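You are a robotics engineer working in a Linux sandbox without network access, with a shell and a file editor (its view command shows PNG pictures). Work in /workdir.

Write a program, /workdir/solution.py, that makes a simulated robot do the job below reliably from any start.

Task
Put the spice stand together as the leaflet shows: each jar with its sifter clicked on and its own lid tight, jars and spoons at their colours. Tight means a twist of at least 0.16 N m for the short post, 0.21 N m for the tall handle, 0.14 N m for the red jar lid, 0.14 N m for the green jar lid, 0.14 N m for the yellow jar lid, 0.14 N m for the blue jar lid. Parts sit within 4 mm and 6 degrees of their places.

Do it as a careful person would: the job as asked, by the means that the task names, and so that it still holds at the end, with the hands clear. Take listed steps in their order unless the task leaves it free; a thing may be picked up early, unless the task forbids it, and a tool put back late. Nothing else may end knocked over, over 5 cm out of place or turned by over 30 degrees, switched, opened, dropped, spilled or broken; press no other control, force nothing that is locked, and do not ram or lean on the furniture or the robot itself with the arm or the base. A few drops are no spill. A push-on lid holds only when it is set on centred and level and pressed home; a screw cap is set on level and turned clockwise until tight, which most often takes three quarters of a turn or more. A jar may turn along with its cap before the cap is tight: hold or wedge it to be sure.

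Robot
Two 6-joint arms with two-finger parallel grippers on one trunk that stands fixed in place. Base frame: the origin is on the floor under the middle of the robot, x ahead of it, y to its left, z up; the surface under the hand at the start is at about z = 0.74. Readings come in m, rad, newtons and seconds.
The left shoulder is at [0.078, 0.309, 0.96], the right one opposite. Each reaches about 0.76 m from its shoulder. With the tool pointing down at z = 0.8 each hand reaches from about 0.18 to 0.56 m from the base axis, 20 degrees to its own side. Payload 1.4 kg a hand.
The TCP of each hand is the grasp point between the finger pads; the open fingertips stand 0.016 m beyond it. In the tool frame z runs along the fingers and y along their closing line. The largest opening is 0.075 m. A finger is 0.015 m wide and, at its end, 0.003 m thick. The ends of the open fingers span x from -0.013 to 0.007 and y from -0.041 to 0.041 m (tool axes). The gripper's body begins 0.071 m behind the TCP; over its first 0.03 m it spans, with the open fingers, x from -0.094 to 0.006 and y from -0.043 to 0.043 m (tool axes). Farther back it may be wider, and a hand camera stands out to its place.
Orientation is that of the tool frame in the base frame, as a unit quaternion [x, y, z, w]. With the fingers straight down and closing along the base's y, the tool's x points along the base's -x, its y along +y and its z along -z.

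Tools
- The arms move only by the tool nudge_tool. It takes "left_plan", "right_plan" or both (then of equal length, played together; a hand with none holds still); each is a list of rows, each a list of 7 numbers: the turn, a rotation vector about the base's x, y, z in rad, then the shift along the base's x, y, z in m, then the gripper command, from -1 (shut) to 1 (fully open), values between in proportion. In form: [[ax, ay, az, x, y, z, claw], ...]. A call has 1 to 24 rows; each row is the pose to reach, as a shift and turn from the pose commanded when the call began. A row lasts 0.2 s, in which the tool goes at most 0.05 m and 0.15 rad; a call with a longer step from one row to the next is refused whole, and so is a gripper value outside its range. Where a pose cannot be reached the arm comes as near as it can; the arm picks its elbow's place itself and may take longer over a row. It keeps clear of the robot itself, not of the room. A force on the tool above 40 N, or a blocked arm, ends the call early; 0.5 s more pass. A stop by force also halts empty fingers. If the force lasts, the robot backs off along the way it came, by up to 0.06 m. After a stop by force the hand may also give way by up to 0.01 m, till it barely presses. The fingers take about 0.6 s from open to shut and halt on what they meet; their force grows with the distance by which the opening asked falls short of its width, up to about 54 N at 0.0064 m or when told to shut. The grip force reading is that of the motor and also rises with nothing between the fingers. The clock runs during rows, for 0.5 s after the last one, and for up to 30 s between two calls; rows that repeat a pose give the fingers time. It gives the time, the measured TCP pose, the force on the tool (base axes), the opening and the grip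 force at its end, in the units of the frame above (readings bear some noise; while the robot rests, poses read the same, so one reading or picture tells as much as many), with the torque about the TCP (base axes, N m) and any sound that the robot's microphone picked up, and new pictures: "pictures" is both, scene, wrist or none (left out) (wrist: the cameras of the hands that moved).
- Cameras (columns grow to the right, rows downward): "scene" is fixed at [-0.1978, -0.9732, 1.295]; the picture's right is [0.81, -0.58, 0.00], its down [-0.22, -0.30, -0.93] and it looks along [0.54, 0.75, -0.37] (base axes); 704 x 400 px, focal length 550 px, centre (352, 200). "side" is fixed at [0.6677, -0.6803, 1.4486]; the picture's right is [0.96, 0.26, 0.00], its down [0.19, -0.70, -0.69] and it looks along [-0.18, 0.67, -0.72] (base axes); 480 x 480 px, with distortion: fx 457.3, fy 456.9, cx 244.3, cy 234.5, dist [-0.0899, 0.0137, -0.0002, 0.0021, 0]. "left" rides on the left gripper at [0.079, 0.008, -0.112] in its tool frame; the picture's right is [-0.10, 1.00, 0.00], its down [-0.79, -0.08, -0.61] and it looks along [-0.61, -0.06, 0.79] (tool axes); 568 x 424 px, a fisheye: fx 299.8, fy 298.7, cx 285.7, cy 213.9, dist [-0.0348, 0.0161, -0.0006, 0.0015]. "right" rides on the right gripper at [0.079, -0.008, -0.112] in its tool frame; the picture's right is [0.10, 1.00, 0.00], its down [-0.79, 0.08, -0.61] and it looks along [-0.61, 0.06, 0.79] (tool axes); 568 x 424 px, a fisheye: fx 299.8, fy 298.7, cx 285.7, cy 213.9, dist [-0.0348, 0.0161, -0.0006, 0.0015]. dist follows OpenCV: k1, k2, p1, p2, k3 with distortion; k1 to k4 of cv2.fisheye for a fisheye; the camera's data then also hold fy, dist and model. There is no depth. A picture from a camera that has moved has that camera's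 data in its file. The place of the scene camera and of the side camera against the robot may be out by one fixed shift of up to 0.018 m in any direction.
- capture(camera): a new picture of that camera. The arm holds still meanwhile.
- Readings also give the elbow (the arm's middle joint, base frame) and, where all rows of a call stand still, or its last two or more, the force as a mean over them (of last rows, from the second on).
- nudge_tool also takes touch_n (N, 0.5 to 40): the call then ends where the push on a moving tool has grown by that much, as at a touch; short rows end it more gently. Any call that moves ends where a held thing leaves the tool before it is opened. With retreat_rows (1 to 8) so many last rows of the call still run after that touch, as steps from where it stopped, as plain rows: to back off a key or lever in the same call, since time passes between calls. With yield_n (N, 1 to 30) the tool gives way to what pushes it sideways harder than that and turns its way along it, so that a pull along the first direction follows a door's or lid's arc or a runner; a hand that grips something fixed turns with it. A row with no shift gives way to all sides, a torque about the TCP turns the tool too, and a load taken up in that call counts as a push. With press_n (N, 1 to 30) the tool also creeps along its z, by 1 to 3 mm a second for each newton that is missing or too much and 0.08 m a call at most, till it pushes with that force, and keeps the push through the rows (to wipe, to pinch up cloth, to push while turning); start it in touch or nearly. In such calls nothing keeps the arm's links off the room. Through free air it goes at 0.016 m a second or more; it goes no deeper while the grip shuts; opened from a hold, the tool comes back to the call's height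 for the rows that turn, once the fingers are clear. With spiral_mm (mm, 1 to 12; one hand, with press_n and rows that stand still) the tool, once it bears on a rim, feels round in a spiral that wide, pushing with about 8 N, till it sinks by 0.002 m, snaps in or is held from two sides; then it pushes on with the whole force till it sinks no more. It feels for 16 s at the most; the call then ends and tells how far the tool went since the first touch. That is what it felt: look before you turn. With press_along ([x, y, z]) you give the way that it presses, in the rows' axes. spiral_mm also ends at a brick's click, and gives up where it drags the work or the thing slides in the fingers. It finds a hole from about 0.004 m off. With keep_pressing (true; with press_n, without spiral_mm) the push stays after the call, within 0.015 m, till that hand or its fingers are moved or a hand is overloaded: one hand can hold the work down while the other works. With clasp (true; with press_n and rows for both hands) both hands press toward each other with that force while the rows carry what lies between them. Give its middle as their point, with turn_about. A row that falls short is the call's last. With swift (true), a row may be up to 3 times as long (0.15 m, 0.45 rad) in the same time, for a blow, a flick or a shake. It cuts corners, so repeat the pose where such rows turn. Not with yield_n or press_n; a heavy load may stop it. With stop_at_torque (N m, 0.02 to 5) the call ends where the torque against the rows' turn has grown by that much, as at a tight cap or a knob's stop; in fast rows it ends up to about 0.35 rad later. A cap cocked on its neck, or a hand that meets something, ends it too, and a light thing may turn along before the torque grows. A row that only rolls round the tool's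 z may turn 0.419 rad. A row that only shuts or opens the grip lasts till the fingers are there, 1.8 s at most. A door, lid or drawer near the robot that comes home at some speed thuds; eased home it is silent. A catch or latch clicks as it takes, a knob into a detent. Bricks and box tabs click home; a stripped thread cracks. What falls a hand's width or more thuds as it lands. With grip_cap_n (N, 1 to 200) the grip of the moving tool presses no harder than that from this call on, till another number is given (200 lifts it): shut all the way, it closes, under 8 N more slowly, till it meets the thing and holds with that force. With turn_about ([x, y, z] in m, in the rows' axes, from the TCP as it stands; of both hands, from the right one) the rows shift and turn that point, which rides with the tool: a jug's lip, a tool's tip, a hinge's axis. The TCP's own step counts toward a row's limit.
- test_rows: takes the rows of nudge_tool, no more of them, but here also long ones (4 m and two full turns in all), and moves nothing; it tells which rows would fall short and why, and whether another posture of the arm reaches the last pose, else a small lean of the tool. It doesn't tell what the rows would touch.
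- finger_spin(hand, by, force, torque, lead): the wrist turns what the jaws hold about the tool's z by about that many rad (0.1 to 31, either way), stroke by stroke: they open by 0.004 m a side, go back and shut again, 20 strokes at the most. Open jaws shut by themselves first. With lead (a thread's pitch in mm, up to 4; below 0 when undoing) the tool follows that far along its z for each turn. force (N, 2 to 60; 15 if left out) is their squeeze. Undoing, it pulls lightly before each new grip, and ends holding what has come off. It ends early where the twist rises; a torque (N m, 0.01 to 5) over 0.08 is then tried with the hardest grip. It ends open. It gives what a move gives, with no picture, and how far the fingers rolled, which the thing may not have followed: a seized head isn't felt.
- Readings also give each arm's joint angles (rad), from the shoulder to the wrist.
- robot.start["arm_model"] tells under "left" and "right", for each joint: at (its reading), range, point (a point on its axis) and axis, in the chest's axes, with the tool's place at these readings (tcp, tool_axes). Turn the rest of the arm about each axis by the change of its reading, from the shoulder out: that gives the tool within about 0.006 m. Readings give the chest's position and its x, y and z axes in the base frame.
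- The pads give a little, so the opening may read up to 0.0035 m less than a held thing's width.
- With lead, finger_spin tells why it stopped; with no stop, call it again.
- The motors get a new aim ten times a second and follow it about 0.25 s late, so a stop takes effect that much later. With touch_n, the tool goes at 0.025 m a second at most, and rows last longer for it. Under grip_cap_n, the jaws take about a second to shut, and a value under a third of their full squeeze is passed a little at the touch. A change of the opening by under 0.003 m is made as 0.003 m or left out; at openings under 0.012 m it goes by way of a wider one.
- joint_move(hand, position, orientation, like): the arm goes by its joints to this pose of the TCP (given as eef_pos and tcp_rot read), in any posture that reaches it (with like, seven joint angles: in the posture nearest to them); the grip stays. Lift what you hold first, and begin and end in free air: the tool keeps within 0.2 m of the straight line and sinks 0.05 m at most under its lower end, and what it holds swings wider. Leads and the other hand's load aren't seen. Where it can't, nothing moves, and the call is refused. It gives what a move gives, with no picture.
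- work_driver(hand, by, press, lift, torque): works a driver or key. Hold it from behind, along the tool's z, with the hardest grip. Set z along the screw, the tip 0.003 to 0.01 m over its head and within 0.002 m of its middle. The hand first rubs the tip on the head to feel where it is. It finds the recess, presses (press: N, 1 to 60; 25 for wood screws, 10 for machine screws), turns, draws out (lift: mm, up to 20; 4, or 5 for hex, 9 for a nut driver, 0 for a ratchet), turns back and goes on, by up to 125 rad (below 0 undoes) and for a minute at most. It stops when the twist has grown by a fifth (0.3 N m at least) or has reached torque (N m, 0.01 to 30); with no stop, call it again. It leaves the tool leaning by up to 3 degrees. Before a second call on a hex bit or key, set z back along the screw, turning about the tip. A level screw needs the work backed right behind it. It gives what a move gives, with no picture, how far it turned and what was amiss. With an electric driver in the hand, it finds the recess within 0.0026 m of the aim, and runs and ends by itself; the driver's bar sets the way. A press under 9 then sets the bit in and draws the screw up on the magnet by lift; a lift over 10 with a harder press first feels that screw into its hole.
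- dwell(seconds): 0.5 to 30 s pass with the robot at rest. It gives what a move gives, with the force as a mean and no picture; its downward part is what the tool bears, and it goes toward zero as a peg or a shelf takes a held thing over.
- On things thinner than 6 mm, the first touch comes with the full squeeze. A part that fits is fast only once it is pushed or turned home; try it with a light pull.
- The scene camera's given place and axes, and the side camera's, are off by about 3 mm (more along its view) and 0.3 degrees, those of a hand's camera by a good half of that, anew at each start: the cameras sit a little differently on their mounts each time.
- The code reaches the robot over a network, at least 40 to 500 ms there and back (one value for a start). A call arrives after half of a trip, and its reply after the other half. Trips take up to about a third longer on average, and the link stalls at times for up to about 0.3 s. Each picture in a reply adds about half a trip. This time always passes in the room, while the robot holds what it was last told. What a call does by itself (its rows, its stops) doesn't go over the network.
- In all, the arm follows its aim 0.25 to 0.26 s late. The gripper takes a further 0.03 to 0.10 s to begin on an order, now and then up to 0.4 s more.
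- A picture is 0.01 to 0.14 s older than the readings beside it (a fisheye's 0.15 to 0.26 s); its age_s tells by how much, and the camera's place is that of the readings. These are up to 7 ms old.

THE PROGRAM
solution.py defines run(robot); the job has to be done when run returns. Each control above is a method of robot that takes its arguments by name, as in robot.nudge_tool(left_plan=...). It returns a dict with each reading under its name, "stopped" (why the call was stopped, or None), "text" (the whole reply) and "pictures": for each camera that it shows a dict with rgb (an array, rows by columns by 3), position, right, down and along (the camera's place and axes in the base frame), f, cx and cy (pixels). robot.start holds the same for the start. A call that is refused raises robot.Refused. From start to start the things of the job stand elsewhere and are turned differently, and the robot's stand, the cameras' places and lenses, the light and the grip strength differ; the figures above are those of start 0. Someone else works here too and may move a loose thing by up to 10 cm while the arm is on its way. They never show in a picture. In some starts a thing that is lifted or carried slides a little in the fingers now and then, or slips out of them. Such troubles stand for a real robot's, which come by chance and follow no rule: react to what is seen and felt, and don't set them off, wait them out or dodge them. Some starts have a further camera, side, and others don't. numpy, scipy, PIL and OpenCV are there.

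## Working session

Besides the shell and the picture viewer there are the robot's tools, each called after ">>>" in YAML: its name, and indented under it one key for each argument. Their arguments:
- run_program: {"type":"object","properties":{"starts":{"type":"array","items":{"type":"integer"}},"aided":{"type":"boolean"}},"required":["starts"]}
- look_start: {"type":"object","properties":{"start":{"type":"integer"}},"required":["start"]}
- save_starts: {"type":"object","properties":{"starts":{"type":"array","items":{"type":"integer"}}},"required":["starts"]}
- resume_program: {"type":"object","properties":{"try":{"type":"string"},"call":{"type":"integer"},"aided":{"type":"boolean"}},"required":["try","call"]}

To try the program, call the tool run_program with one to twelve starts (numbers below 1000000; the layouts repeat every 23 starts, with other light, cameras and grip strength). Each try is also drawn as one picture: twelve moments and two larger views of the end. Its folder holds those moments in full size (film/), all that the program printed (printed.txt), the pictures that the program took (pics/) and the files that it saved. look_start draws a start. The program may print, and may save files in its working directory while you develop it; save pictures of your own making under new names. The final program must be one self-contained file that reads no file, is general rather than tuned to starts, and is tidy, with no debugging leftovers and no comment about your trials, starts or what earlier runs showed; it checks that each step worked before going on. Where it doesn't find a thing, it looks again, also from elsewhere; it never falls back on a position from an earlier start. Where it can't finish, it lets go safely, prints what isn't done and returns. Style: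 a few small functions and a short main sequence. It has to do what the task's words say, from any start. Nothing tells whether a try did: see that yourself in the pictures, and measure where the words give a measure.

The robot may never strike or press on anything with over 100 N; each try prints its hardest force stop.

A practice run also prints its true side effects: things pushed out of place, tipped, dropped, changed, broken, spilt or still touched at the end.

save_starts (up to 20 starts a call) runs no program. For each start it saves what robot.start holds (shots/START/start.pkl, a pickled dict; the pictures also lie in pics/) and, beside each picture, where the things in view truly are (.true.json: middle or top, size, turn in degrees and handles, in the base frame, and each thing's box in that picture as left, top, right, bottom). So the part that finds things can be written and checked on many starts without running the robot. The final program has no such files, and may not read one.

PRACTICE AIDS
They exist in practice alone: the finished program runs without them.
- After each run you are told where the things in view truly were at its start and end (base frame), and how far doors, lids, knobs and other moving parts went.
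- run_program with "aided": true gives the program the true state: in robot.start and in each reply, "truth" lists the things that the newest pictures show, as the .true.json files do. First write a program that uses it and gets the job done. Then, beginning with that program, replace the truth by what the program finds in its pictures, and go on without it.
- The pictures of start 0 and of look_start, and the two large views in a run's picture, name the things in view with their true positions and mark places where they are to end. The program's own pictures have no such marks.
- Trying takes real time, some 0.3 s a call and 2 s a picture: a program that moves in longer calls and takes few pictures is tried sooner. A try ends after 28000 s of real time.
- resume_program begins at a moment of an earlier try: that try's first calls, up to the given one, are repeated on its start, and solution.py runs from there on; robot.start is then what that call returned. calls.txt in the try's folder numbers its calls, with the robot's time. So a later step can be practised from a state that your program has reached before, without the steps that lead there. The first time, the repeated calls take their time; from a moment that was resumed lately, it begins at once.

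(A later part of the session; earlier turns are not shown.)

```bash
cd /workdir; cat src/e_arm.py src/f_plan.py
```

```text
# ---------------------------------------------------------------- moving an arm

STIFFNESS = np.array([80, 80, 80, 10, 10, 10.0])    # N m per rad between a joint and its aim
DRAG = np.array([4, 14, 10, 9, 8, 6]) / 1000        # rad by which a moving joint trails its aim
OPEN = 75 * MM


class Trouble(Exception):
    """A step did not go as planned."""


def stride(A, B):
    """The way from one pose to another, in the longest rows that the robot takes."""
    return np.maximum(norm(B[..., :3, 3] - A[..., :3, 3]) / 0.045, norm(rotvec(inv(A) @ B)) / 0.135)


def between(A, B, count):
    """Poses on the straight line from A to B."""
    share = np.arange(1, count + 1)[:, None] / count
    return frame(A[:3, :3] @ turn(share * rotvec(inv(A) @ B)), A[:3, 3] + share * (B - A)[:3, 3])


class Arm:
    """One arm. Its readings q differ from the true joint angles by the calibration in error."""
    parent = None

    def __init__(self, robot, hand):
        self.robot, self.hand, self.side = robot, hand, 1 if hand == "left" else -1
        self.error, self.lean, self.seen_at = np.zeros(30), np.zeros(6), np.full(6, 9.0)
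        self.q, self.bias, self.opening, self.load = None, np.zeros(6), OPEN, None
        self.read(robot.start)
        self.aim = self.q

    def read(self, reply):
        q = np.delete(reply[self.hand + "_joint angles"], 2)
        point = fk(self.side, q)[:3, 3]
        J = jacobian(self.side, q, point)
        q = q + J.T @ np.linalg.solve(J @ J.T + 0.15 ** 2 * np.eye(3), reply[self.hand + "_eef_pos"] - point)
        if self.q is not None:
            self.lean = np.clip(self.lean + (q - self.q) / 0.004, -1, 1)
        self.q, self.gap, self.reply = q, reply[self.hand + "_finger_gap"], reply

    def fade(self, q):
        return np.exp(-norm(q - self.seen_at) / 0.4)

    def slack(self, q, lean):
        lever = jacobian(self.side, q, apply(fk(self.side, q), np.array([-0.04, 0, -0.1])))[2]
        return np.hstack([np.eye(6), np.diag(lever), np.diag(lean), np.eye(6) * self.fade(q)])

    def true(self, q):
        return q + self.slack(q, self.lean) @ self.error[:24]

    @property
    def pose(self):
        return fk(self.side, self.true(self.q))

    def reading(self, pose):
        """The joint readings at which the tool truly has this pose."""
        q = ik(self.side, pose)[0]
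        return 2 * q - self.true(q)

    def reset(self):
        """In free air: makes sure of what the joints aim at."""
        pose = fk(self.side, self.q)
        try:
            self.read(self.robot.joint_move(hand=self.hand, position=pose[:3, 3].tolist(),
                                            orientation=Rotation.from_matrix(pose[:3, :3]).as_quat().tolist(),
                                            like=np.insert(self.q, 2, 0).tolist()))
            self.aim = ik(self.side, pose)[0]
        except self.robot.Refused:
            self.aim = self.q

    def send(self, aims, openings=None, pictures="none", **options):
        """Plays the joints' aims as rows. Gives the reason for a stop, if there was one."""
        rows, last = [], self.aim
        for q, opening in zip(aims, [self.opening] * len(aims) if openings is None else openings):
            count = int(1.1 * stride(fk(self.side, last), fk(self.side, q)) + 1)
            rows += [[*step, 2 * opening / OPEN - 1] for step in np.linspace(last, q, count + 1)[1:]]
            last, self.opening = q, opening
        for batch in np.array_split(rows, (len(rows) + 23) // 24):
            start, poses = fk(self.side, self.aim), fk(self.side, batch[:, :6])
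            plan = np.c_[rotvec(poses[:, :3, :3] @ start[:3, :3].T), (poses - start)[:, :3, 3], batch[:, 6]]
            self.read(self.robot.nudge_tool(**{self.hand + "_plan": plan.tolist()}, pictures=pictures, **options))
            if self.reply["stopped"]:
                self.aim = self.q
                return self.reply["stopped"]
            self.aim = batch[-1, :6]
        return None

    def aims(self, path, pace):
        """Aims that lead the joints along a path, ahead of them by their friction."""
        aims, last = [], self.q
        for q in path:
            lead = DRAG * np.clip((q - last) / 0.001, -1, 1)
            count = int(stride(fk(self.side, last), fk(self.side, q)) / pace + 1)
            aims += list(np.linspace(last, q, count + 1)[1:] + lead + self.bias)
            last = q
        return aims

    def drive(self, path, pace=0.8):
        """Goes through free air along joint readings, and learns by how much it falls short."""
        aims = self.aims(path, pace)
        if self.send(aims + aims[-1:]):
            self.reset()
            raise Trouble(f"the {self.hand} arm was stopped")
        self.bias = np.clip(self.bias + 0.4 * (path[-1] - self.q), -0.04, 0.04)

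    def line(self, pose, step=0.4):
        start = self.pose
        return [self.reading(T) for T in between(start, pose, int(stride(start, pose) / step + 1))]

    def glide(self, pose, pace=0.5):
        self.drive(self.line(pose), pace)

    def settle(self, pose, point=np.zeros(3), within=0.8 * MM):
        """Glides to a pose, and tries again till a point of the tool frame stands where it should."""
        for _ in range(6):
            self.glide(pose, 0.3)
            if norm((apply(self.pose, point) - apply(pose, point)) * [1, 1, 0.4]) < within:
                break

    def push(self, poses, force, torque=np.zeros(3), pace=0.2, **options):
        """Goes through poses in touch with something, bearing on it with a force at the TCP and a torque."""
        aims = []
        for q, pose in zip(self.aims([self.reading(T) for T in poses], 99), poses):
            wrench = np.r_[torque + np.cross(pose[:3, 3], force), force]
            aims.append(q + screws(self.side, q).T @ wrench / STIFFNESS)
        count = int(stride(fk(self.side, self.aim), fk(self.side, aims[0])) / pace + 1)
        return self.send([*np.linspace(self.aim, aims[0], count + 1)[1:], *aims[1:], aims[-1]], **options)

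    def relax(self):
        """Stops bearing on anything."""
        self.send([self.q + self.bias] * 2)

    def jaws(self, opening, force=None):
        self.opening = opening
        self.send([self.aim] * 3, **({"grip_cap_n": force} if force else {}))

    def picture(self):
        self.send([self.aim], pictures="wrist")
        return View(self, self.reply["pictures"][self.hand])


# ---------------------------------------------------------------- planning

SHELF_FRONT, SHELF_TOP = 0.16, 0.86      # the robot's own stand
AROUND = (0, 15, 30, 42, 53, 65, 77, 90, 105, 120, 135)
GRIPS = {   # places along the axis as (height, radius, cost), the tool's tilts, depths of the pads, grip force
    "base": ([(23, 3.9, 0)], (0, 15, 30, 42), (12,), 50),
    "post": ([(12, 13.5, 0.3), (21, 13.5, 0), (30, 13.5, 0), (51, 3.9, 1.5)], AROUND, (15, 9, 3), 40),
    "handle": ([(7, 11, 1.5), (36, 7.4, 0.2), (46, 7.4, 0), (56, 7.3, 0), (84, 15, 0)], AROUND, (13, 8, 3), 40),
    "plate": ([(16, 9.7, 0)], (0, 12, 24, 36, 46), (11,), 45),
    "jar": ([(64, 23, 0), (86, 18, 0.6)], (0, 12, 24, 35, 45, 55), (11, 6), 30),
    "sifter": ([(5, 18.5, 0)], (0, 10, 20, 30, 40), (13.5, 12), 25),
    "lid": ([(12, 22.9, 0)], (0, 10, 20, 30, 40, 48), (14, 11, 8), 35),
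    "spoon": ([(36, 5.25, 0.8), (46, 5.25, 0.3), (56, 5.25, 0)], (55, 63, 70, 77, 90), (13, 11), 25)}
SPINS = about(Z, circle(24))
PLAY = 5 * MM        # the least room beside each open finger
Grips = namedtuple("Grips", "tools widths costs points")
Move = namedtuple("Move", "arm part grip tool goal")


@cache
def grips(kind, colour):
    """The ways to hold a part: tool poses in its frame, by grip and by spin about the gripped axis."""
    part, (places, tilts, depths, _) = Part(kind, colour), GRIPS[kind]
    part.parent = namedtuple("Origin", "pose")(np.eye(4))
    rows = []
    for centre in SOCKETS.values() if kind == "plate" else [np.zeros(3)]:
        for height, radius, cost in places:
            for tilt in sorted({*tilts, *(-t for t in tilts)}):
                for depth in depths:
                    point = centre + height * MM * Z
                    tools = shift(point) @ SPINS @ tool_pose(np.zeros(3), 0, tilt * DEG) @ shift(-depth * MM * Z)
                    balls = hand_balls(0, 2 * radius * MM)
                    gap = (part.distance(apply(tools, balls[:, :3])) - balls[:, 3]).min(1)
                    costs = np.where(gap > -0.4 * MM, cost + 0.004 * depth ** 2, np.inf)
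                    if np.isfinite(costs).any():
                        rows.append((tools, 2 * radius * MM, costs, point))
    return Grips(*map(np.array, zip(*rows)))


def patch(parts):
    """The borders of the piece of table on which these parts lie."""
    points = np.vstack([apply(part.pose, part.shape.skin) for part in parts])[:, :2].astype(np.float32)
    return ConvexHull(cv2.approxPolyDP(cv2.convexHull(points), 0.004, True)[:, 0]).equations


def outside(borders, points):
    return points[..., :2] @ borders[:, :2].T + borders[:, 2]


class Planner:
    """Finds holds, free spots and ways that keep the arms clear of everything. Only the patch of table
    within the hull is known to be free."""

    def __init__(self, scene):
        self.scene, self.hull, self.taboo = scene, np.array([[0, 0, -1.0]]), []
        self.random, self.whim = np.random.default_rng(0), 0

    def fixed_gap(self, arm, centres, radii):
        """How far balls keep from the table, from what may stand around the patch, and from the robot."""
        height, beyond = centres[..., 2] - self.scene.table.pose[2, 3], outside(self.hull, centres) - 0.025
        slope = (height[..., None] - 1.7 * beyond) / 2
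        around = np.where(self.hull[:, 0] > 0.35, slope, np.maximum(slope, height[..., None] - 0.045)).min(-1)
        shelf = np.maximum(centres[..., 0] - SHELF_FRONT, centres[..., 2] - SHELF_TOP) - 0.005
        other = norm(centres - [0.22, -0.34 * arm.side, 1.08]) - 0.14
        return (np.min([np.where(beyond.max(-1) > 0, around, 1), height, shelf, other], 0) - radii).min(-1)

    @staticmethod
    def part_gaps(parts, centres, radii):
        """How far balls keep from each of the parts, up to 25 mm."""
        gaps = np.full((*centres.shape[:-2], len(parts)), 0.025)
        low, high = centres.min(-2) - 0.07, centres.max(-2) + 0.07
        for k, part in enumerate(parts):
            close = ((low < part.middle + part.reach) & (high > part.middle - part.reach)).all(-1)
            points = centres[close]
            near = norm(points - part.middle) < part.reach + radii + 0.025
            gap = np.full(near.shape, np.inf)
            gap[near] = part.distance(points[near])
            gaps[close, k] = np.minimum((gap - radii).min(-1), 0.025)
        return gaps

    def gap(self, arm, q, opening, skip=None):
        """How far the arm and its load keep from everything."""
        centres, radii = arm_balls(arm.side, q, opening)
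        if arm.load:
            skin = apply(fk(arm.side, q) @ arm.load.local, arm.load.shape.skin)
            centres, radii = np.concatenate([centres, skin], -2), np.r_[radii, np.zeros(skin.shape[-2])]
        parts = [part for part in self.scene.known if part not in (arm.load, skip)]
        return np.minimum(self.fixed_gap(arm, centres, radii), self.part_gaps(parts, centres, radii).min(-1, initial=1))

    def shortfall(self, arm, tools, widths):
        """How far back from these tool poses the hand has to stay for its open fingers to clear the table."""
        tips = hand_balls(arm.side, widths + 2 * PLAY)[..., np.r_[0:3, len(FINGER):len(FINGER) + 3], :]
        low = (apply(tools, tips[..., :3])[..., 2] - tips[..., 3]).min(-1) - self.scene.table.pose[2, 3]
        return np.maximum(1 * MM - low, 0) / np.maximum(-tools[..., 2, 2], 0.2)

    def rate(self, arm, part, tools, widths, rise, clearing=5):
        """The cost of having the hand on a part at these tool poses, and which loose parts are in the way."""
        ways = np.stack([tools, tools @ shift(-0.025 * Z), tools @ shift(-0.06 * Z), shift(rise * Z) @ tools], 1)
        q, spare = ik(arm.side, ways)
        others = [other for other in self.scene.known if other is not part]
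        costs, blocked = np.full(len(tools), np.inf), np.zeros((len(tools), len(others)), bool)
        ok = np.flatnonzero(spare.min(1) > 0.07)
        shut = self.fixed_gap(arm, *arm_balls(arm.side, q[ok, 0], widths[ok]))
        ok = ok[shut > -0.3 * MM]
        centres, radii = arm_balls(arm.side, q[ok], widths[ok, None] + 2 * PLAY)
        body = slice(2 * len(FINGER), None)
        fixed = self.fixed_gap(arm, centres[..., body, :], radii[body]).min(1)
        gaps = self.part_gaps(others, centres, radii).min(1)
        loose = np.array([not other.done and other.kind not in ("base", "plate") for other in others])
        blocked[ok] = (gaps < 0.5 * MM) & loose
        least = np.minimum(fixed, np.where(blocked[ok], 1, gaps).min(1))
        costs[ok] = (np.where(least > 0.5 * MM, 0, np.inf) + np.maximum(1 - least / 0.008, 0) ** 2
                     + np.where(blocked[ok], clearing, 0).sum(1) + 6 * np.maximum(0.3 - spare[ok].min(1), 0)
                     + 0.8 * (1 + tools[ok, 2, 2]) + 3 * tools[ok, 2, 1] ** 2
                     + (self.shortfall(arm, tools[ok], widths[ok]) / (3 * MM)) ** 2)
        return costs, [[others[k] for k in np.flatnonzero(row)] for row in blocked]

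    def holds(self, part, pose, rise=0.03, clearing=5):
        """The cost of each arm, grip and spin on a part at this pose."""
        ways = grips(part.kind, part.colour)
        costs = np.full((2, *ways.costs.shape), np.inf)
        grip, spin = np.nonzero(np.isfinite(ways.costs))
        for k, arm in enumerate(self.scene.arms):
            tools = pose @ ways.tools[grip, spin]
            costs[k, grip, spin] = self.rate(arm, part, tools, ways.widths[grip], rise, clearing)[0]
        others = [other for other in self.scene.known if other is not part]
        skin = apply(pose, part.shape.skin)
        crowding = 1 - self.part_gaps(others, skin[None], np.zeros(len(skin))).min() / 0.025
        return costs + ways.costs / 2 + crowding + self.whim * self.random.random((2, len(ways.costs), 1))

    def stroke(self, part):
        """The hold that best turns a seated part, and the clockwise angle that it can turn at a time."""
        ways = grips(part.kind, part.colour)
        costs = self.holds(part, part.pose, 0.005, np.inf) + 3 * (1 + ways.tools[..., 2, 2])
        costs[:, ways.widths < ways.widths.max()] = np.inf
        steps = np.arange(16)
        worst = np.maximum.accumulate([np.roll(costs, step, 2) for step in steps])
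        total = worst[2:] + 20 / steps[2:, None, None, None]
        if not np.isfinite(total.min()):
            raise Trouble(f"no hand can turn the {part.name}")
        step, arm, grip, spin = np.unravel_index(total.argmin(), total.shape)
        return Move(self.scene.arms[arm], part, grip, ways.tools[grip, spin], None), steps[2:][step] * 15 * DEG

    def spots(self, part, avoid, count=5):
        """Poses in which a part could wait on the table."""
        points = GRID[::3, ::3].reshape(-1, 3) + self.scene.table.pose[2, 3] * Z
        size = part.reach if part.long else part.radius
        points = points[outside(self.hull, points).max(-1) < -0.7 * size]
        room = np.full(len(points), 0.06 + size)
        for other in self.scene.known:
            if other is not part:
                room = np.minimum(room, other.distance(points + np.clip(other.middle[2] - points[0, 2], 0, 1) * Z))
        for centre, radius in [*avoid, *self.taboo]:
            room = np.minimum(room, norm((points - centre)[:, :2]) - radius)
        reach = np.min([norm((points - shoulder(side))[:, :2]) for side in (1, -1)], 0)
        merit = np.where(room > size + 0.006, room - 0.4 * np.maximum(np.abs(reach - 0.4) - 0.06, 0), -1)
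        poses = []
        while merit.max() > -1 and count:
            point, count = points[merit.argmax()], count - 1
            merit[norm(points - point) < 0.06] = -1
            if part.kind != "spoon":
                poses.append(self.scene.table.spot(point) @ part.rest(False))
            if part.long:
                poses += [self.scene.table.spot(point, yaw) @ part.rest(True) for yaw in circle(6) + 0.2 * count]
        return poses

    def route(self, part, goals, rise, avoid):
        """The cheapest chain of picks and set-downs that brings a part to one of the goals."""
        def node(pose, rise=0.03):
            costs = self.holds(part, pose, rise)
            free = part.round or (part.kind == "spoon" and pose[2, 2] > 0.7)
            return pose, costs, np.broadcast_to(costs.min(2, keepdims=True), costs.shape) if free else costs

        def cheapest(chains):
            return min(chains, key=lambda chain: sum(2 + (a[2] + b[2]).min() for a, b in zip(chain, chain[1:])))

        def cost(chain):
            return sum(2 + (a[2] + b[2]).min() for a, b in zip(chain, chain[1:]))

        first, ends = node(part.pose), [node(goal, rise) for goal in goals]
        chain = cheapest([[first, end] for end in ends])
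        if cost(chain) > 4.5 + first[1].min() + min(end[1].min() for end in ends):
            stops = [node(pose) for pose in self.spots(part, avoid)]
            tails = [cheapest([[stop, end] for end in ends]) for stop in stops]
            tails += [cheapest([[stop, *tail] for tail in tails]) for stop in stops]
            chain = cheapest([chain] + [[first, *tail] for tail in tails])
        if not np.isfinite(cost(chain)):
            return []
        moves, ways = [], grips(part.kind, part.colour)
        for a, b in zip(chain, chain[1:]):
            arm, grip, spin = np.unravel_index((a[1] + b[2]).argmin(), a[1].shape)
            last = b[1][arm, grip].argmin() if b[1] is not b[2] else spin
            moves.append((Move(self.scene.arms[arm], part, grip, ways.tools[grip, spin], b[0]),
                          np.stack([a[0] @ ways.tools[grip, spin], b[0] @ ways.tools[grip, last]])))
        return moves

    def clearing(self, blocker, avoid, depth):
        """The next move that takes a part out of the way."""
        spots = self.spots(blocker, avoid, 3 if blocker.lying else 6)
        return self.next_move(blocker, spots, 0.03, avoid, depth + 1) if spots and depth < 2 else None

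    def next_move(self, part, goals, rise, avoid=(), depth=0):
        """The first move on a part's way to one of the goals: its own, or that of a part in the way."""
        base = self.scene.base
        avoid = [*avoid, (base.middle, base.radius + 0.015)]
        moves, blockers = self.route(part, goals, rise, avoid), []
        for move, tools in moves:
            width = grips(part.kind, part.colour).widths[move.grip]
            blockers += sum(self.rate(move.arm, part, tools, np.full(2, width), rise)[1], [])
            centres, radii = arm_balls(move.arm.side, ik(move.arm.side, np.vstack([tools, tools @ shift(-0.06 * Z)]))[0], OPEN)
            avoid += [(c, r) for row in centres for c, r in zip(row, radii) if c[2] - r < TABLE + JAR_TOP + 0.01]
            avoid.append((apply(move.goal, part.height / 2 * Z), part.reach))
        if blockers:
            return self.clearing(blockers[0], avoid, depth)
        return moves[0][0] if moves else None

    def vantages(self, part, count):
        """Arms and tool poses that show a part closely, each from another side."""
        yaw, pitch, roll, back = (a.ravel() for a in np.meshgrid(
            [-0.6, 0, 0.6], [0, 0.35, 0.7, 1.0], [-1.6, -0.8, 0, 0.8, 1.6], [0.09, 0.13, 0.19]))
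        options = []
        for arm in self.scene.arms:
            heading = np.arctan2(*(part.middle - shoulder(arm.side))[1::-1])
            tools = tool_pose(part.middle, heading + yaw, pitch, roll) @ shift(np.outer(-back, Z))
            q, spare = ik(arm.side, tools)
            q = q[spare > 0.12]
            for tool in fk(arm.side, q[self.gap(arm, q, OPEN) > 0.02]):
                eye = apply(tool, np.array([0.079, 0, -0.112]))
                covered = hidden(apply(part.pose, part.shape.skin), eye, self.scene.rods(but=part)).mean()
                options.append([norm(eye - part.middle) / 0.08 + 6 * covered, unit(eye - part.middle), arm, tool])
        chosen = []
        while options and len(chosen) < count:
            _, sight, *place = min(options, key=lambda option: option[0])
            chosen.append(place)
            for option in options:
                option[0] += 4 * max(option[1] @ sight, 0) ** 2
        return chosen

    def way(self, arm, end):
        """Joint readings that lead over everything to those at the end."""
        def raised(q, height):
            low, high = LIMITS.T + [[0.06], [-0.06]]
            return np.clip(ik(arm.side, shift(height * Z) @ fk(arm.side, q))[0], low + [0, 0, 0.3, 0, 0, 0], high)

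        def slack(corners):
            poses = fk(arm.side, np.array(corners))
            counts = (3 * stride(poses[:-1], poses[1:]) + 2).astype(int)
            path = np.vstack([np.linspace(a, b, n) for a, b, n in zip(corners, corners[1:], counts)])
            gaps = self.gap(arm, path + arm.true(end) - end, arm.gap if arm.load else arm.opening)
            poses = fk(arm.side, path)
            gone = 0.006 * np.r_[0, np.cumsum(stride(poses[:-1], poses[1:]))]
            needed = np.minimum(0.018, np.minimum(gaps[0] + gone, gaps[-1] + gone[-1] - gone) - 0.002)
            return (gaps - needed).min()

        best, most = None, -0.008
        heights = (0, 0.03, 0.06, 0.1, 0.14, 0.19, 0.25)
        for via in ([], [ik(arm.side, tool_pose([0.33, 0.2 * arm.side, 1.04], -0.35 * arm.side, 0.3))[0]]):
            for up, down in sorted(((a, b) for a in heights for b in heights), key=sum):
                corners = [raised(arm.q, up)] * (up > 0) + via + [raised(end, down)] * (down > 0) + [end]
                spare = slack([arm.q, *corners])
                if spare >= 0:
                    return corners
                if spare > most:
                    best, most = corners, spare
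        if best is None:
            raise Trouble(f"no free way for the {arm.hand} arm")
        return best
```

```bash
cd /workdir; cat src/g_hands.py src/h_job.py; cat dev/hook.py; cat solution.py; cat dev/ed.py dev/sheet.py
```

```text
# ---------------------------------------------------------------- looking and handling

PARK = (0.24, 0.34, 1.0, 0, 0, 0)       # x, y to the arm's own side, z, heading from outward, pitch, roll
LOOKOUTS = [(0.28, 0.20, 1.00, 0, 0, 0), (0.38, 0.29, 1.02, 0, 0.35, 0.5), (0.48, 0.22, 1.00, 0, 0.55, -0.4),
            (0.48, 0.08, 0.99, 0, 0.5, 0.3), (0.37, 0.03, 0.98, -0.5, 0.35, -0.3), (0.27, 0.06, 0.99, 0, 0.05, 0.9),
            (0.38, 0.16, 0.97, 1.0, 0.35, 0), (0.38, 0.16, 0.97, -0.8, 0.3, -0.6)]
EVIDENCE = {"sifter": 0.5, "post": 0.2, "handle": 0.2}
CRUISE = TABLE + JAR_TOP + 0.04


def lookout(arm, x, y, z, yaw, pitch, roll):
    heading = np.arctan2(y - 0.3, x - 0.06) + yaw
    return tool_pose([x, arm.side * y, z], arm.side * heading, pitch, arm.side * roll)


class Cell:
    """The two arms, what they know of the table, and what they can do on it."""

    def __init__(self, robot):
        self.arms = [Arm(robot, hand) for hand in ("left", "right")]
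        self.scene = Scene(self.arms)
        self.planner = Planner(self.scene)
        self.core, self.tours, self.stale = self.planner.hull, 0, False

    def tour(self):
        """Pictures of the table from both hands, each time from somewhat different places."""
        views = []
        for arm in self.arms:
            for place in LOOKOUTS:
                whim = self.planner.random.uniform(-1, 1, 6) * [0.03, 0.03, 0.01, 0.2, 0.05, 0.3] * (self.tours > 0)
                self.travel(arm, lookout(arm, *(place + whim)))
                views.append(arm.picture())
        self.tours += 1
        return views

    def survey(self):
        """Looks the table over, calibrates the arms and finds the parts."""
        scene, planner = self.scene, self.planner
        for arm in self.arms:
            arm.reset()
        views = self.tour()
        scene.calibrate(views)
        for parts in (scene.all[:10], scene.all[10:18], scene.all[18:]):
            for part in parts:
                self.find(part, views)
            for view in views:
                scene.absorb(view)
            if not scene.known:
                raise Trouble("no part is in sight")
            planner.hull = patch(scene.known)
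            self.core = patch([part for part in scene.known if part.round])
        if scene.plate.found:
            planner.taboo.append((scene.plate.middle, 0.12))

    def search(self):
        """Looks the table over again for parts that are missing or have moved."""
        views, shares = self.tour(), {}
        for view in views:
            for part, share in self.scene.absorb(view).items():
                shares[part] = max(share, shares.get(part, 0))
        self.stale = False
        for part in self.scene.known:
            part.lost = shares.get(part, 1) < 0.5 and not part.done
        for part in self.scene.all:
            if part.lost:
                self.find(part, views)

    def find(self, part, views):
        """Finds a part in the pictures. A wooden one, which is hard to tell from the table, gets a closer look."""
        scene, wooden = self.scene, part.kind in ("post", "handle")
        area = outside(self.core if wooden else self.planner.hull, GRID).max(-1) < 0.13
        attitudes = (True, False) if wooden and part.parent else (part.long,)
        views, before = list(views), np.zeros(3)
        for _ in range(4):
            evidence, pose = max((scene.find(part, views, area, lying) for lying in attitudes), key=lambda f: f[0])
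            scene.put(part, pose, scene.table, sigma(4, 3, 3, 3) if part.kind == "plate" else sigma(0.2, 4, 3, 0.2))
            if not wooden or norm(part.middle - before) < 0.02:
                break
            before = part.middle
            for arm, tool in self.planner.vantages(part, 3):
                self.travel(arm, tool)
                views.append(arm.picture())
        part.lost = evidence < EVIDENCE.get(part.kind, 0.27)

    def travel(self, arm, pose):
        """Takes a hand to a pose by a free way, with the other arm out of it."""
        for other in self.arms:
            parked = lookout(other, *PARK)
            if other is not arm and stride(other.pose, parked) > 1:
                other.drive(np.repeat(self.planner.way(other, other.reading(parked)), 2, 0)[:-1])
        arm.drive(np.repeat(self.planner.way(arm, arm.reading(pose)), 2, 0)[:-1], 0.6 if arm.load else 0.8)

    def look(self, arm, part):
        """Takes in a picture. Gives the share of this part's edges that are where they should be."""
        if arm.load:
            self.scene.loosen(arm.load, np.r_[np.array([0.2, 1.5, 0.2]) * DEG, 1 * MM, 0.1 * MM, 1 * MM], arm.pose)
        support = self.scene.absorb(arm.picture(), part)
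        self.stale |= any(share < 0.25 and seen.parent is self.scene.table for seen, share in support.items())
        return support.get(part, 0)

    def opening(self, arm, part, tool, width):
        """The widest useful opening that keeps the fingers off the neighbours."""
        others = [other for other in self.scene.known if other is not part]
        q = ik(arm.side, tool @ shift(np.outer([0, -0.02, -0.04], Z)))[0]
        for play in (0.012, 0.008):
            gaps = self.planner.part_gaps(others, *arm_balls(arm.side, q, min(width + 2 * play, OPEN)))
            if gaps.min() > 3 * MM:
                return min(width + 2 * play, OPEN)
        return width + 2 * PLAY

    def reach_for(self, arm, part, tool, width):
        """Brings the open fingers round a part, looking at it on the way. Where the closing line slants,
        the lower finger stays near the part and over the table, and the hand moves in as the fingers close."""
        opening = self.opening(arm, part, part.pose @ tool, width)
        slant = (part.pose @ tool)[2, 1]
        aside = shift(np.clip(3 * slant, -1, 1) * ((opening - width) / 2 - PLAY) * Y)
        arm.opening = opening
        self.travel(arm, part.pose @ tool @ aside @ shift(-0.06 * Z))
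        seen = self.look(arm, part)
        if self.stale:
            raise Trouble("something has been moved")
        arm.glide(part.pose @ tool @ aside @ shift(-0.02 * Z))
        if max(seen, self.look(arm, part)) < 0.45:
            self.stale = True
            raise Trouble(f"the {part.name} is not where it was")
        pose = part.pose @ tool
        short = pose @ shift(-self.planner.shortfall(arm, pose, width) * Z)
        if abs(slant) < 0.15:
            arm.settle(short, within=1.3 * MM)
            return
        arm.settle(short @ aside @ shift(-0.008 * Z), within=1.3 * MM)
        arm.glide(short @ aside, 0.1)
        self.look(arm, part)
        poses = [*between(short @ aside, short, 2), *between(short, pose, 3)]
        openings = [*np.linspace(opening, width + 2 * PLAY, 3)[1:], *np.linspace(width + 2 * PLAY, width + MM, 4)[1:]]
        arm.send(arm.aims([arm.reading(T) for T in poses], 99), openings)

    def pick(self, move):
        """Takes a part and lifts it."""
        arm, part, scene = move.arm, move.part, self.scene
        ways = grips(part.kind, part.colour)
        width, point = ways.widths[move.grip], ways.points[move.grip]
        self.reach_for(arm, part, move.tool, width)
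        arm.jaws(0, GRIPS[part.kind][3])
        if not -4.5 * MM < arm.gap - width < 3 * MM:
            self.stale = True
            raise Trouble(f"the fingers missed the {part.name}")
        local = inv(arm.pose) @ part.pose
        axis, point = local[:3, 2], apply(local, point)
        square = frame(turn(np.cross(axis, unit(axis * [1, 0, 1]))))
        local = shift(point * [1, 0, 1]) @ square @ shift(-point) @ local
        scene.put(part, arm.pose @ local, arm, np.r_[np.array([1, 4, 1]) * DEG, 2 * MM, 0.3 * MM, 2 * MM],
                  arm.pose @ shift(point))
        if not part.round:
            scene.loosen(part, sigma(0, 5, 0, 0), part.pose @ shift(ways.points[move.grip]))
        arm.load, arm.width = part, width
        arm.glide(shift(0.03 * Z) @ arm.pose, 0.3)
        self.check_load(arm)

    def check_load(self, arm):
        """Measures how a part sits in the fingers, and notices if it has left them."""
        part = arm.load
        if arm.gap > arm.width - 5 * MM:
            if self.look(arm, part) >= 0.5:
                return
            self.scene.loosen(part, np.r_[np.array([2, 12, 2]) * DEG, 5 * MM, 0.5 * MM, 5 * MM], arm.pose)
            self.look(arm, part)
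            return
        arm.load, part.lost, self.stale = None, True, True
        raise Trouble(f"the {part.name} has left the fingers")

    def let_go(self, arm, width):
        """Opens the fingers and draws them back."""
        arm.jaws(min(width + 2 * PLAY, OPEN))
        arm.load, arm.bias = None, arm.bias * 0
        arm.glide(arm.pose @ shift(-0.05 * Z), 0.3)

    def spin_for(self, arm, goal, rise):
        """The tool pose, in the goal's frame, in which the held part is best brought there."""
        part = arm.load
        spins = SPINS if part.round or (part.kind == "spoon" and goal[2, 2] > 0.7) else about(Z, np.arange(-1, 2) * 0.1)
        tools = spins @ inv(part.local)
        costs = self.planner.rate(arm, part, goal @ tools, np.full(len(tools), arm.width), rise, np.inf)[0]
        if not np.isfinite(costs.min()):
            raise Trouble(f"the {part.name} cannot be put there as it is held")
        return tools[costs.argmin()]

    @staticmethod
    def fitted(arm, tool):
        """The tool pose nearest to this one that puts the held part exactly on the goal's axis."""
        D = tool @ arm.load.local
        return about(Z, np.arctan2(D[1, 0] - D[0, 1], D[0, 0] + D[1, 1])) @ inv(arm.load.local)

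    def set_down(self, arm, goal):
        """Puts the held part on the table."""
        part, scene = arm.load, self.scene
        tool = self.spin_for(arm, goal, 0.03)
        self.travel(arm, shift(0.03 * Z) @ goal @ self.fitted(arm, tool))
        self.check_load(arm)
        goal = shift((scene.table.spot(goal[:3, 3]) @ part.rest(goal[2, 2] < 0.7) - goal)[2, 3] * Z) @ goal
        arm.glide(shift(0.004 * Z) @ goal @ self.fitted(arm, tool), 0.3)
        arm.push([shift(-0.001 * Z) @ goal @ self.fitted(arm, tool)], -2.0 * Z)
        arm.relax()
        scene.put(part, scene.settled(part, part.pose), scene.table, sigma(0.2, 5, 3, 0.2))
        self.let_go(arm, arm.width)
        self.stale |= self.look(arm, part) < 0.45


# ---------------------------------------------------------------- joining the parts

Fit = namedtuple("Fit", "mouth rest push")     # heights over its seat where a part enters and first rests; push in N
FITS = {"post": Fit(12 * MM, 5 * MM, 4), "plate": Fit(20 * MM, 0, 1), "handle": Fit(12 * MM, 5 * MM, 4),
        "jar": Fit(48 * MM, 0, 2), "sifter": Fit(7 * MM, 2 * MM, 3), "lid": Fit(18 * MM, 3 * MM, 4),
        "spoon": Fit(62 * MM, 0, 1)}
Thread = namedtuple("Thread", "tight turns grip press")
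THREADS = {"post": Thread(0.16, 4, 50, 3), "handle": Thread(0.21, 4, 50, 3), "lid": Thread(0.14, 1, 50, 20)}
PROBES = np.vstack([np.zeros((2, 3)), polar(1.6 * MM, circle(5)), polar(3 * MM, circle(7))])


class Fitter(Cell):
    """Sets parts into their seats, screws them tight and clicks them home."""

    def insert(self, arm, holder, seat):
        """Lowers the held part into its seat on the holder, trying all round where it bears on the rim."""
        part, scene = arm.load, self.scene
        mouth, rest, push = FITS[part.kind]
        tool = self.spin_for(arm, holder.pose @ seat, mouth + 0.015)

        def over(height, aside=0):
            return holder.pose @ seat @ shift(height * Z + aside) @ self.fitted(arm, tool)

        def height():
            return (inv(holder.pose @ seat) @ part.pose)[2, 3]

        self.travel(arm, over(mouth + 0.015))
        self.check_load(arm)
        depth = min(8 * MM, mouth - rest + MM)
        for aside in PROBES:
            arm.glide(over(mouth + 5 * MM, aside), 0.3)
            self.check_load(arm)
            arm.settle(over(mouth + 3 * MM, aside), part.local[:3, 3])
            arm.push([over(h, aside) for h in np.linspace(mouth + MM, mouth - depth, 6)], -min(push, 2) * Z)
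            if height() < mouth - 0.6 * depth:
                break
        else:
            raise Trouble(f"the {part.name} does not enter its seat")
        arm.push([over(h, aside / 2) for h in np.linspace(height(), rest - MM, 3 + int(mouth / 0.004))], -push * Z)
        arm.relax()
        scene.put(part, holder.pose @ seat @ shift(rest * Z), holder, sigma(1, 3, 0.6, 2))
        self.let_go(arm, arm.width)
        return self.look(arm, part)

    def screw(self, part):
        """Turns a part clockwise, stroke by stroke, till it is tight."""
        tight, turns, grip, press = THREADS[part.kind]
        (arm, _, hold, tool, _), span = self.planner.stroke(part)
        width = grips(part.kind, part.colour).widths[hold]
        self.reach_for(arm, part, tool, width)
        opening, angles = arm.opening, np.linspace(0, -span, int(span / (5 * DEG)) + 1)
        for _ in range(int((turns + 1) * 2 * np.pi / span) + 2):
            path = part.pose @ about(Z, angles) @ tool
            arm.settle(path[0], within=1.3 * MM)
            arm.jaws(0, grip)
            stopped = arm.push(path, -press * Z, stop_at_torque=tight + 0.06)
            if stopped:
                return arm
            arm.relax()
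            arm.jaws(opening)
            arm.drive([arm.reading(T) for T in path[::-2]])
        raise Trouble(f"the {part.name} does not get tight")
"""development only: logging, overlays, checkpoints"""
import os,pickle,time,sys
import sol
from sol import *
cv2.setNumThreads(1)
np.set_printoptions(precision=1,suppress=True,linewidth=200)
class Counted:
    def __init__(s,robot,n=0): s._r=robot; s.Refused=robot.Refused; s.start=robot.start; s.n=n; s.last=robot.start; s.truth=robot.start.get('truth'); s.t=robot.start['time_s']
    def __getattr__(s,name):
        if name.startswith('_'): raise AttributeError(name)
        def call(**kw):
            t0=time.time(); r=getattr(s._r,name)(**kw); CLOCK['pic' if r.get('pictures') else 'move']+=time.time()-t0; s.n+=1; s.last=r; s.t=r.get('time_s',s.t)
            if r.get('truth') and r.get('pictures'): s.truth=r['truth']
            extra=[l for l in r['text'].split('\n') if l and not l.startswith(('left_','right_','chest','time_s','left j','right j')) and 'picture' not in l and 'camera' not in l]
            if extra or r['stopped']: log('  robot:',r['stopped'] or '',*[l[:200] for l in extra if l not in str(r['stopped'])])
            return r
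        return call
ROBOT=None; CLOCK={'pic':0,'move':0}; T0=time.time()
def clock(): return 'real %.0f cpu %.0f pics %.0f moves %.0f'%(time.time()-T0,time.process_time(),CLOCK['pic'],CLOCK['move'])
def log(*a): print(f'[{ROBOT.n} {ROBOT.t:.0f}s]',*a,flush=True)
def overlay(sc,v,sup,zoom=1.5):
    im=cv2.resize(v.rgb[...,::-1],None,fx=zoom,fy=zoom,interpolation=cv2.INTER_CUBIC)
    for p in sup:
        o=Outline(v,p,p.pose,sc.rods(but=p))
        if not len(o): continue
        off,f=o.edges()
        for u,g in zip(o.pixels,f&(abs(off)<1.3)): cv2.circle(im,tuple(((u+.5)*zoom*8-4).astype(int).tolist()),7,(255,255,0) if g else (255,0,255),-1,shift=3)
        cv2.putText(im,'%.2f'%sup[p],tuple((o.pixels.mean(0)*zoom).astype(int).tolist()),0,.4,(0,0,0),1)
    return im
_absorb=Scene.absorb
def absorb(self,view,first=None):
    before=first.pose if first is not None and first.found else None
    sup=_absorb(self,view,first); os.makedirs('v',exist_ok=True)
    if first is not None or VERBOSE:
        im=overlay(self,view,sup); cv2.putText(im,f'{ROBOT.n} {first.name if first else ""}',(5,20),0,.7,(0,0,255),2)
        cv2.imwrite(f'v/{ROBOT.n:04d}.jpg',im,[1,85])
        if first is not None: log('  look',first.name,'%.2f'%sup.get(first,-1),'moved',(first.pose-before)[:3,3]*1e3,'%.1fdeg'%np.degrees(np.arccos(min(1,first.pose[:3,2]@before[:3,2]))),'low:',*[f'{p.name} {s:.2f}' for p,s in sup.items() if s<.5 and p is not first])
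    return sup
VERBOSE=False
Scene.absorb=absorb
def checkpoint(cell,tag):
    keep=[(a.robot,a.reply) for a in cell.arms]
    for a in cell.arms: a.robot=a.reply=None
    pickle.dump((cell,ROBOT.n),open(f'ck_{tag}.pkl','wb'))
    for a,(r,p) in zip(cell.arms,keep): a.robot,a.reply=r,p
    log('CHECKPOINT',tag,clock())
def begin(robot,ck=None):
    global ROBOT
    if ck:
        cell,n=pickle.load(open(f'/workdir/runs/{ck}.pkl','rb')); ROBOT=Counted(robot,n)
        for a in cell.arms: a.robot=ROBOT; a.read(robot.start)
        cell.__class__=Fitter
        for p in cell.scene.all: p.shape=Shape(p.kind,p.colour)
        return cell
    ROBOT=Counted(robot); return Fitter(ROBOT)
def truth(name):
    return [t for t in (ROBOT.truth or []) if name in t['name']]
def describe(m):
    g=grips(m.part.kind,m.part.colour); T=m.part.pose@m.tool
    return '%s %s h%.0f tilt%.0f pitch%.0f incl%.0f -> %s %s'%(m.arm.hand[0],m.part.name,g.points[m.grip][2]*1e3,np.degrees(np.arccos(-m.tool[2,2]))*np.sign(m.tool[2,0]),np.degrees(np.arccos(-T[2,2])),np.degrees(np.arcsin(abs(T[2,1]))),'up' if m.goal[2,2]>.7 else 'lying',m.goal[:2,3].round(2).tolist())
def exerted(arm,at,moved=0):
    """force and torque about the point at, from the joints' deflection"""
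    w=np.linalg.solve(screws(arm.side,arm.q).T,STIFFNESS*(arm.aim-arm.q-arm.bias-DRAG*moved))
    return w[3:],w[:3]-np.cross(at,w[3:])
def fetch(c,part,seat,rise):
    for k in range(6):
        g=seat(); m=c.planner.next_move(part,[g],rise); log(describe(m)); c.pick(m)
        if m.goal is g: return m.arm
        c.set_down(m.arm,m.goal)
def rel(arm,seat):
    D=inv(seat)@arm.load.pose; return 'at %s tilt %.1f'%(D[:3,3]*1e3,np.degrees(np.arccos(min(1,D[2,2]))))
_settle=Arm.settle
def settle(self,pose,point=np.zeros(3),**kw):
    n=ROBOT.n; _settle(self,pose,point,**kw); log('  settle',ROBOT.n-n,(apply(self.pose,point)-apply(pose,point))*1e3,'bias',self.bias*1e3,'spare %.2f'%ik(self.side,pose)[1])
Arm.settle=settle
def rims(sc,v,p):
    """median miss (mm, outward) of each rim and flank of a part"""
    o=Outline(v,p,p.pose,sc.rods(but=p),400); off,f=o.edges(5.); J=np.einsum('mi,mij->mj',o.normal,o.slope)[:,3:]; mm=off/norm(J)*1e3
    flank=abs(o.rows[:,5])>.5; key=np.c_[norm(o.rows[:,:2])*1e3,np.where(flank,-1,o.rows[:,2]*1e3),np.where(flank,np.sign(o.normal[:,0]),np.where(abs(J[:,2])>.4*norm(J),np.sign(J[:,2]),0))].round()
    return ' | '.join('r%d z%d %+d: %.1f (%d/%d)'%(*k,np.median(mm[m&f]) if (m&f).any() else 9,(m&f).sum(),m.sum()) for k in np.unique(key,axis=0) for m in [(key==k).all(1)] if m.sum()>2)
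def orbit(c,arm,p,views):
    for yaw,pitch,roll,d in views:
        h=np.arctan2(*(p.middle-shoulder(arm.side))[1::-1])+yaw; T=tool_pose(p.middle,h,pitch,roll)@shift(-d*Z)
        if ik(arm.side,T)[1]<.05: log('no',yaw,pitch,roll); continue
        c.travel(arm,T); v=arm.picture(); c.scene.absorb(v,p); print('   ',rims(c.scene,v,p))
_push=Arm.push
def push(self,poses,force,*a,**kw):
    why=_push(self,poses,force,*a,**kw); T=poses[-1]; pt=self.load.local[:3,3] if self.load else np.zeros(3)
    log('  push',force.round(0),'off',(apply(self.pose,pt)-apply(T,pt))*1e3,'rot',np.degrees(rotvec(self.pose@inv(T))),'F',self.reply[self.hand+'_force'],'M',self.reply[self.hand+'_moment']); return why
Arm.push=push
def brief(*names):
    return ' '.join('%s %s z%s yaw %s tilt %s;'%(t['name'],t['centre'][:2],t['foot_top_z'],t['yaw'],t['tilt']) for n in names for t in truth(n))
_find=Scene.find
def find(self,part,views,area,lying):
    e,pose=_find(self,part,views,area,lying); m=apply(pose,part.height/2*Z)
    if part.kind in('post','handle') or part.parent or e<.35: log('  find',part.name,'%.2f'%e,m[:2].round(3).tolist(),'axis %.0f'%np.degrees(np.arctan2(pose[1,2],pose[0,2])) if lying else 'up',len(views))
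    return e,pose
Scene.find=find
import sys; sys.path.insert(0,'/workdir/dev')
from hook import *
import hook
def get(c,part,seat,rise):
    for k in range(3):
        try:
            if c.stale or part.lost: c.search()
            return fetch(c,part,seat,rise)
        except Trouble as e: log('TROUBLE',e); c.stale=True
def run(robot):
    c=begin(robot); sc=c.scene; c.survey(); checkpoint(c,'survey'); sc.base.done=True
    jar=sc.jars[0]; seat=shift([0,0,BASE_TOP]); seat=inv(sc.base.pose)@shift(sc.base.pose[:3,3]+[0,-.05,BASE_TOP])
    arm=get(c,jar,lambda:sc.base.pose@seat,.03); FITS['jar']=Fit(.008,0,2)
    log(c.insert(arm,sc.base,seat),brief('sage')); jar.done=True
    s=sc.sifters[0]; seat=shift(.085*Z)
    arm=get(c,s,lambda:jar.pose@seat,.025)
    log(c.insert(arm,jar,seat),s.local[:3,3]*1e3,brief('sifter'))
    checkpoint(c,'sifter')
    arm.jaws(0,60); top=lambda h:jar.pose@shift((h-.016*-1)*Z)@about(Z,0)
    h=np.arctan2(*(jar.middle-shoulder(arm.side))[1::-1]); T=lambda z:tool_pose(apply(jar.pose,(z+.016)*Z),h,0)
    c.travel(arm,T(.11)); arm.settle(T(.1))
    for F in (2,8,14,20,26,32):
        arm.push([T(.095)],-F*Z)
    arm.relax(); arm.glide(T(.15)); arm.jaws(OPEN); c.look(arm,s); log(s.local[:3,3]*1e3,brief('sifter','sage'))
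    checkpoint(c,'clicked')
import glob
def path(f): return f if '/' in f else glob.glob('/workdir/src/'+f+'*')[0]
def sub(f,a,b):
    f=path(f); s=open(f).read(); assert s.count(a)==1,(f,s.count(a),a); open(f,'w').write(s.replace(a,b))
def cut(f,a,b,new):
    """replace from the start of a up to (not including) b"""
    f=path(f); s=open(f).read(); assert s.count(a)==1,(f,s.count(a),a); i=s.index(a); j=s.index(b,i+1) if b else len(s); open(f,'w').write(s[:i]+new+s[j:])
import sys,glob,cv2,numpy as np
# sheet.py run first last [cols] [scale]
run,a,b=sys.argv[1],int(sys.argv[2]),int(sys.argv[3]); cols=int(sys.argv[4]) if len(sys.argv)>4 else 3; sc=float(sys.argv[5]) if len(sys.argv)>5 else .6
ims=[cv2.resize(cv2.imread(f),None,fx=sc,fy=sc,interpolation=cv2.INTER_AREA) for f in sorted(glob.glob(f'/workdir/runs/{run}/v/*.jpg')) if a<=int(f[-8:-4])<=b][:16]
ims+=[ims[0]*0]*(-len(ims)%cols)
cv2.imwrite('/workdir/pics/sheet.jpg',np.vstack([np.hstack(ims[i:i+cols]) for i in range(0,len(ims),cols)]))
```

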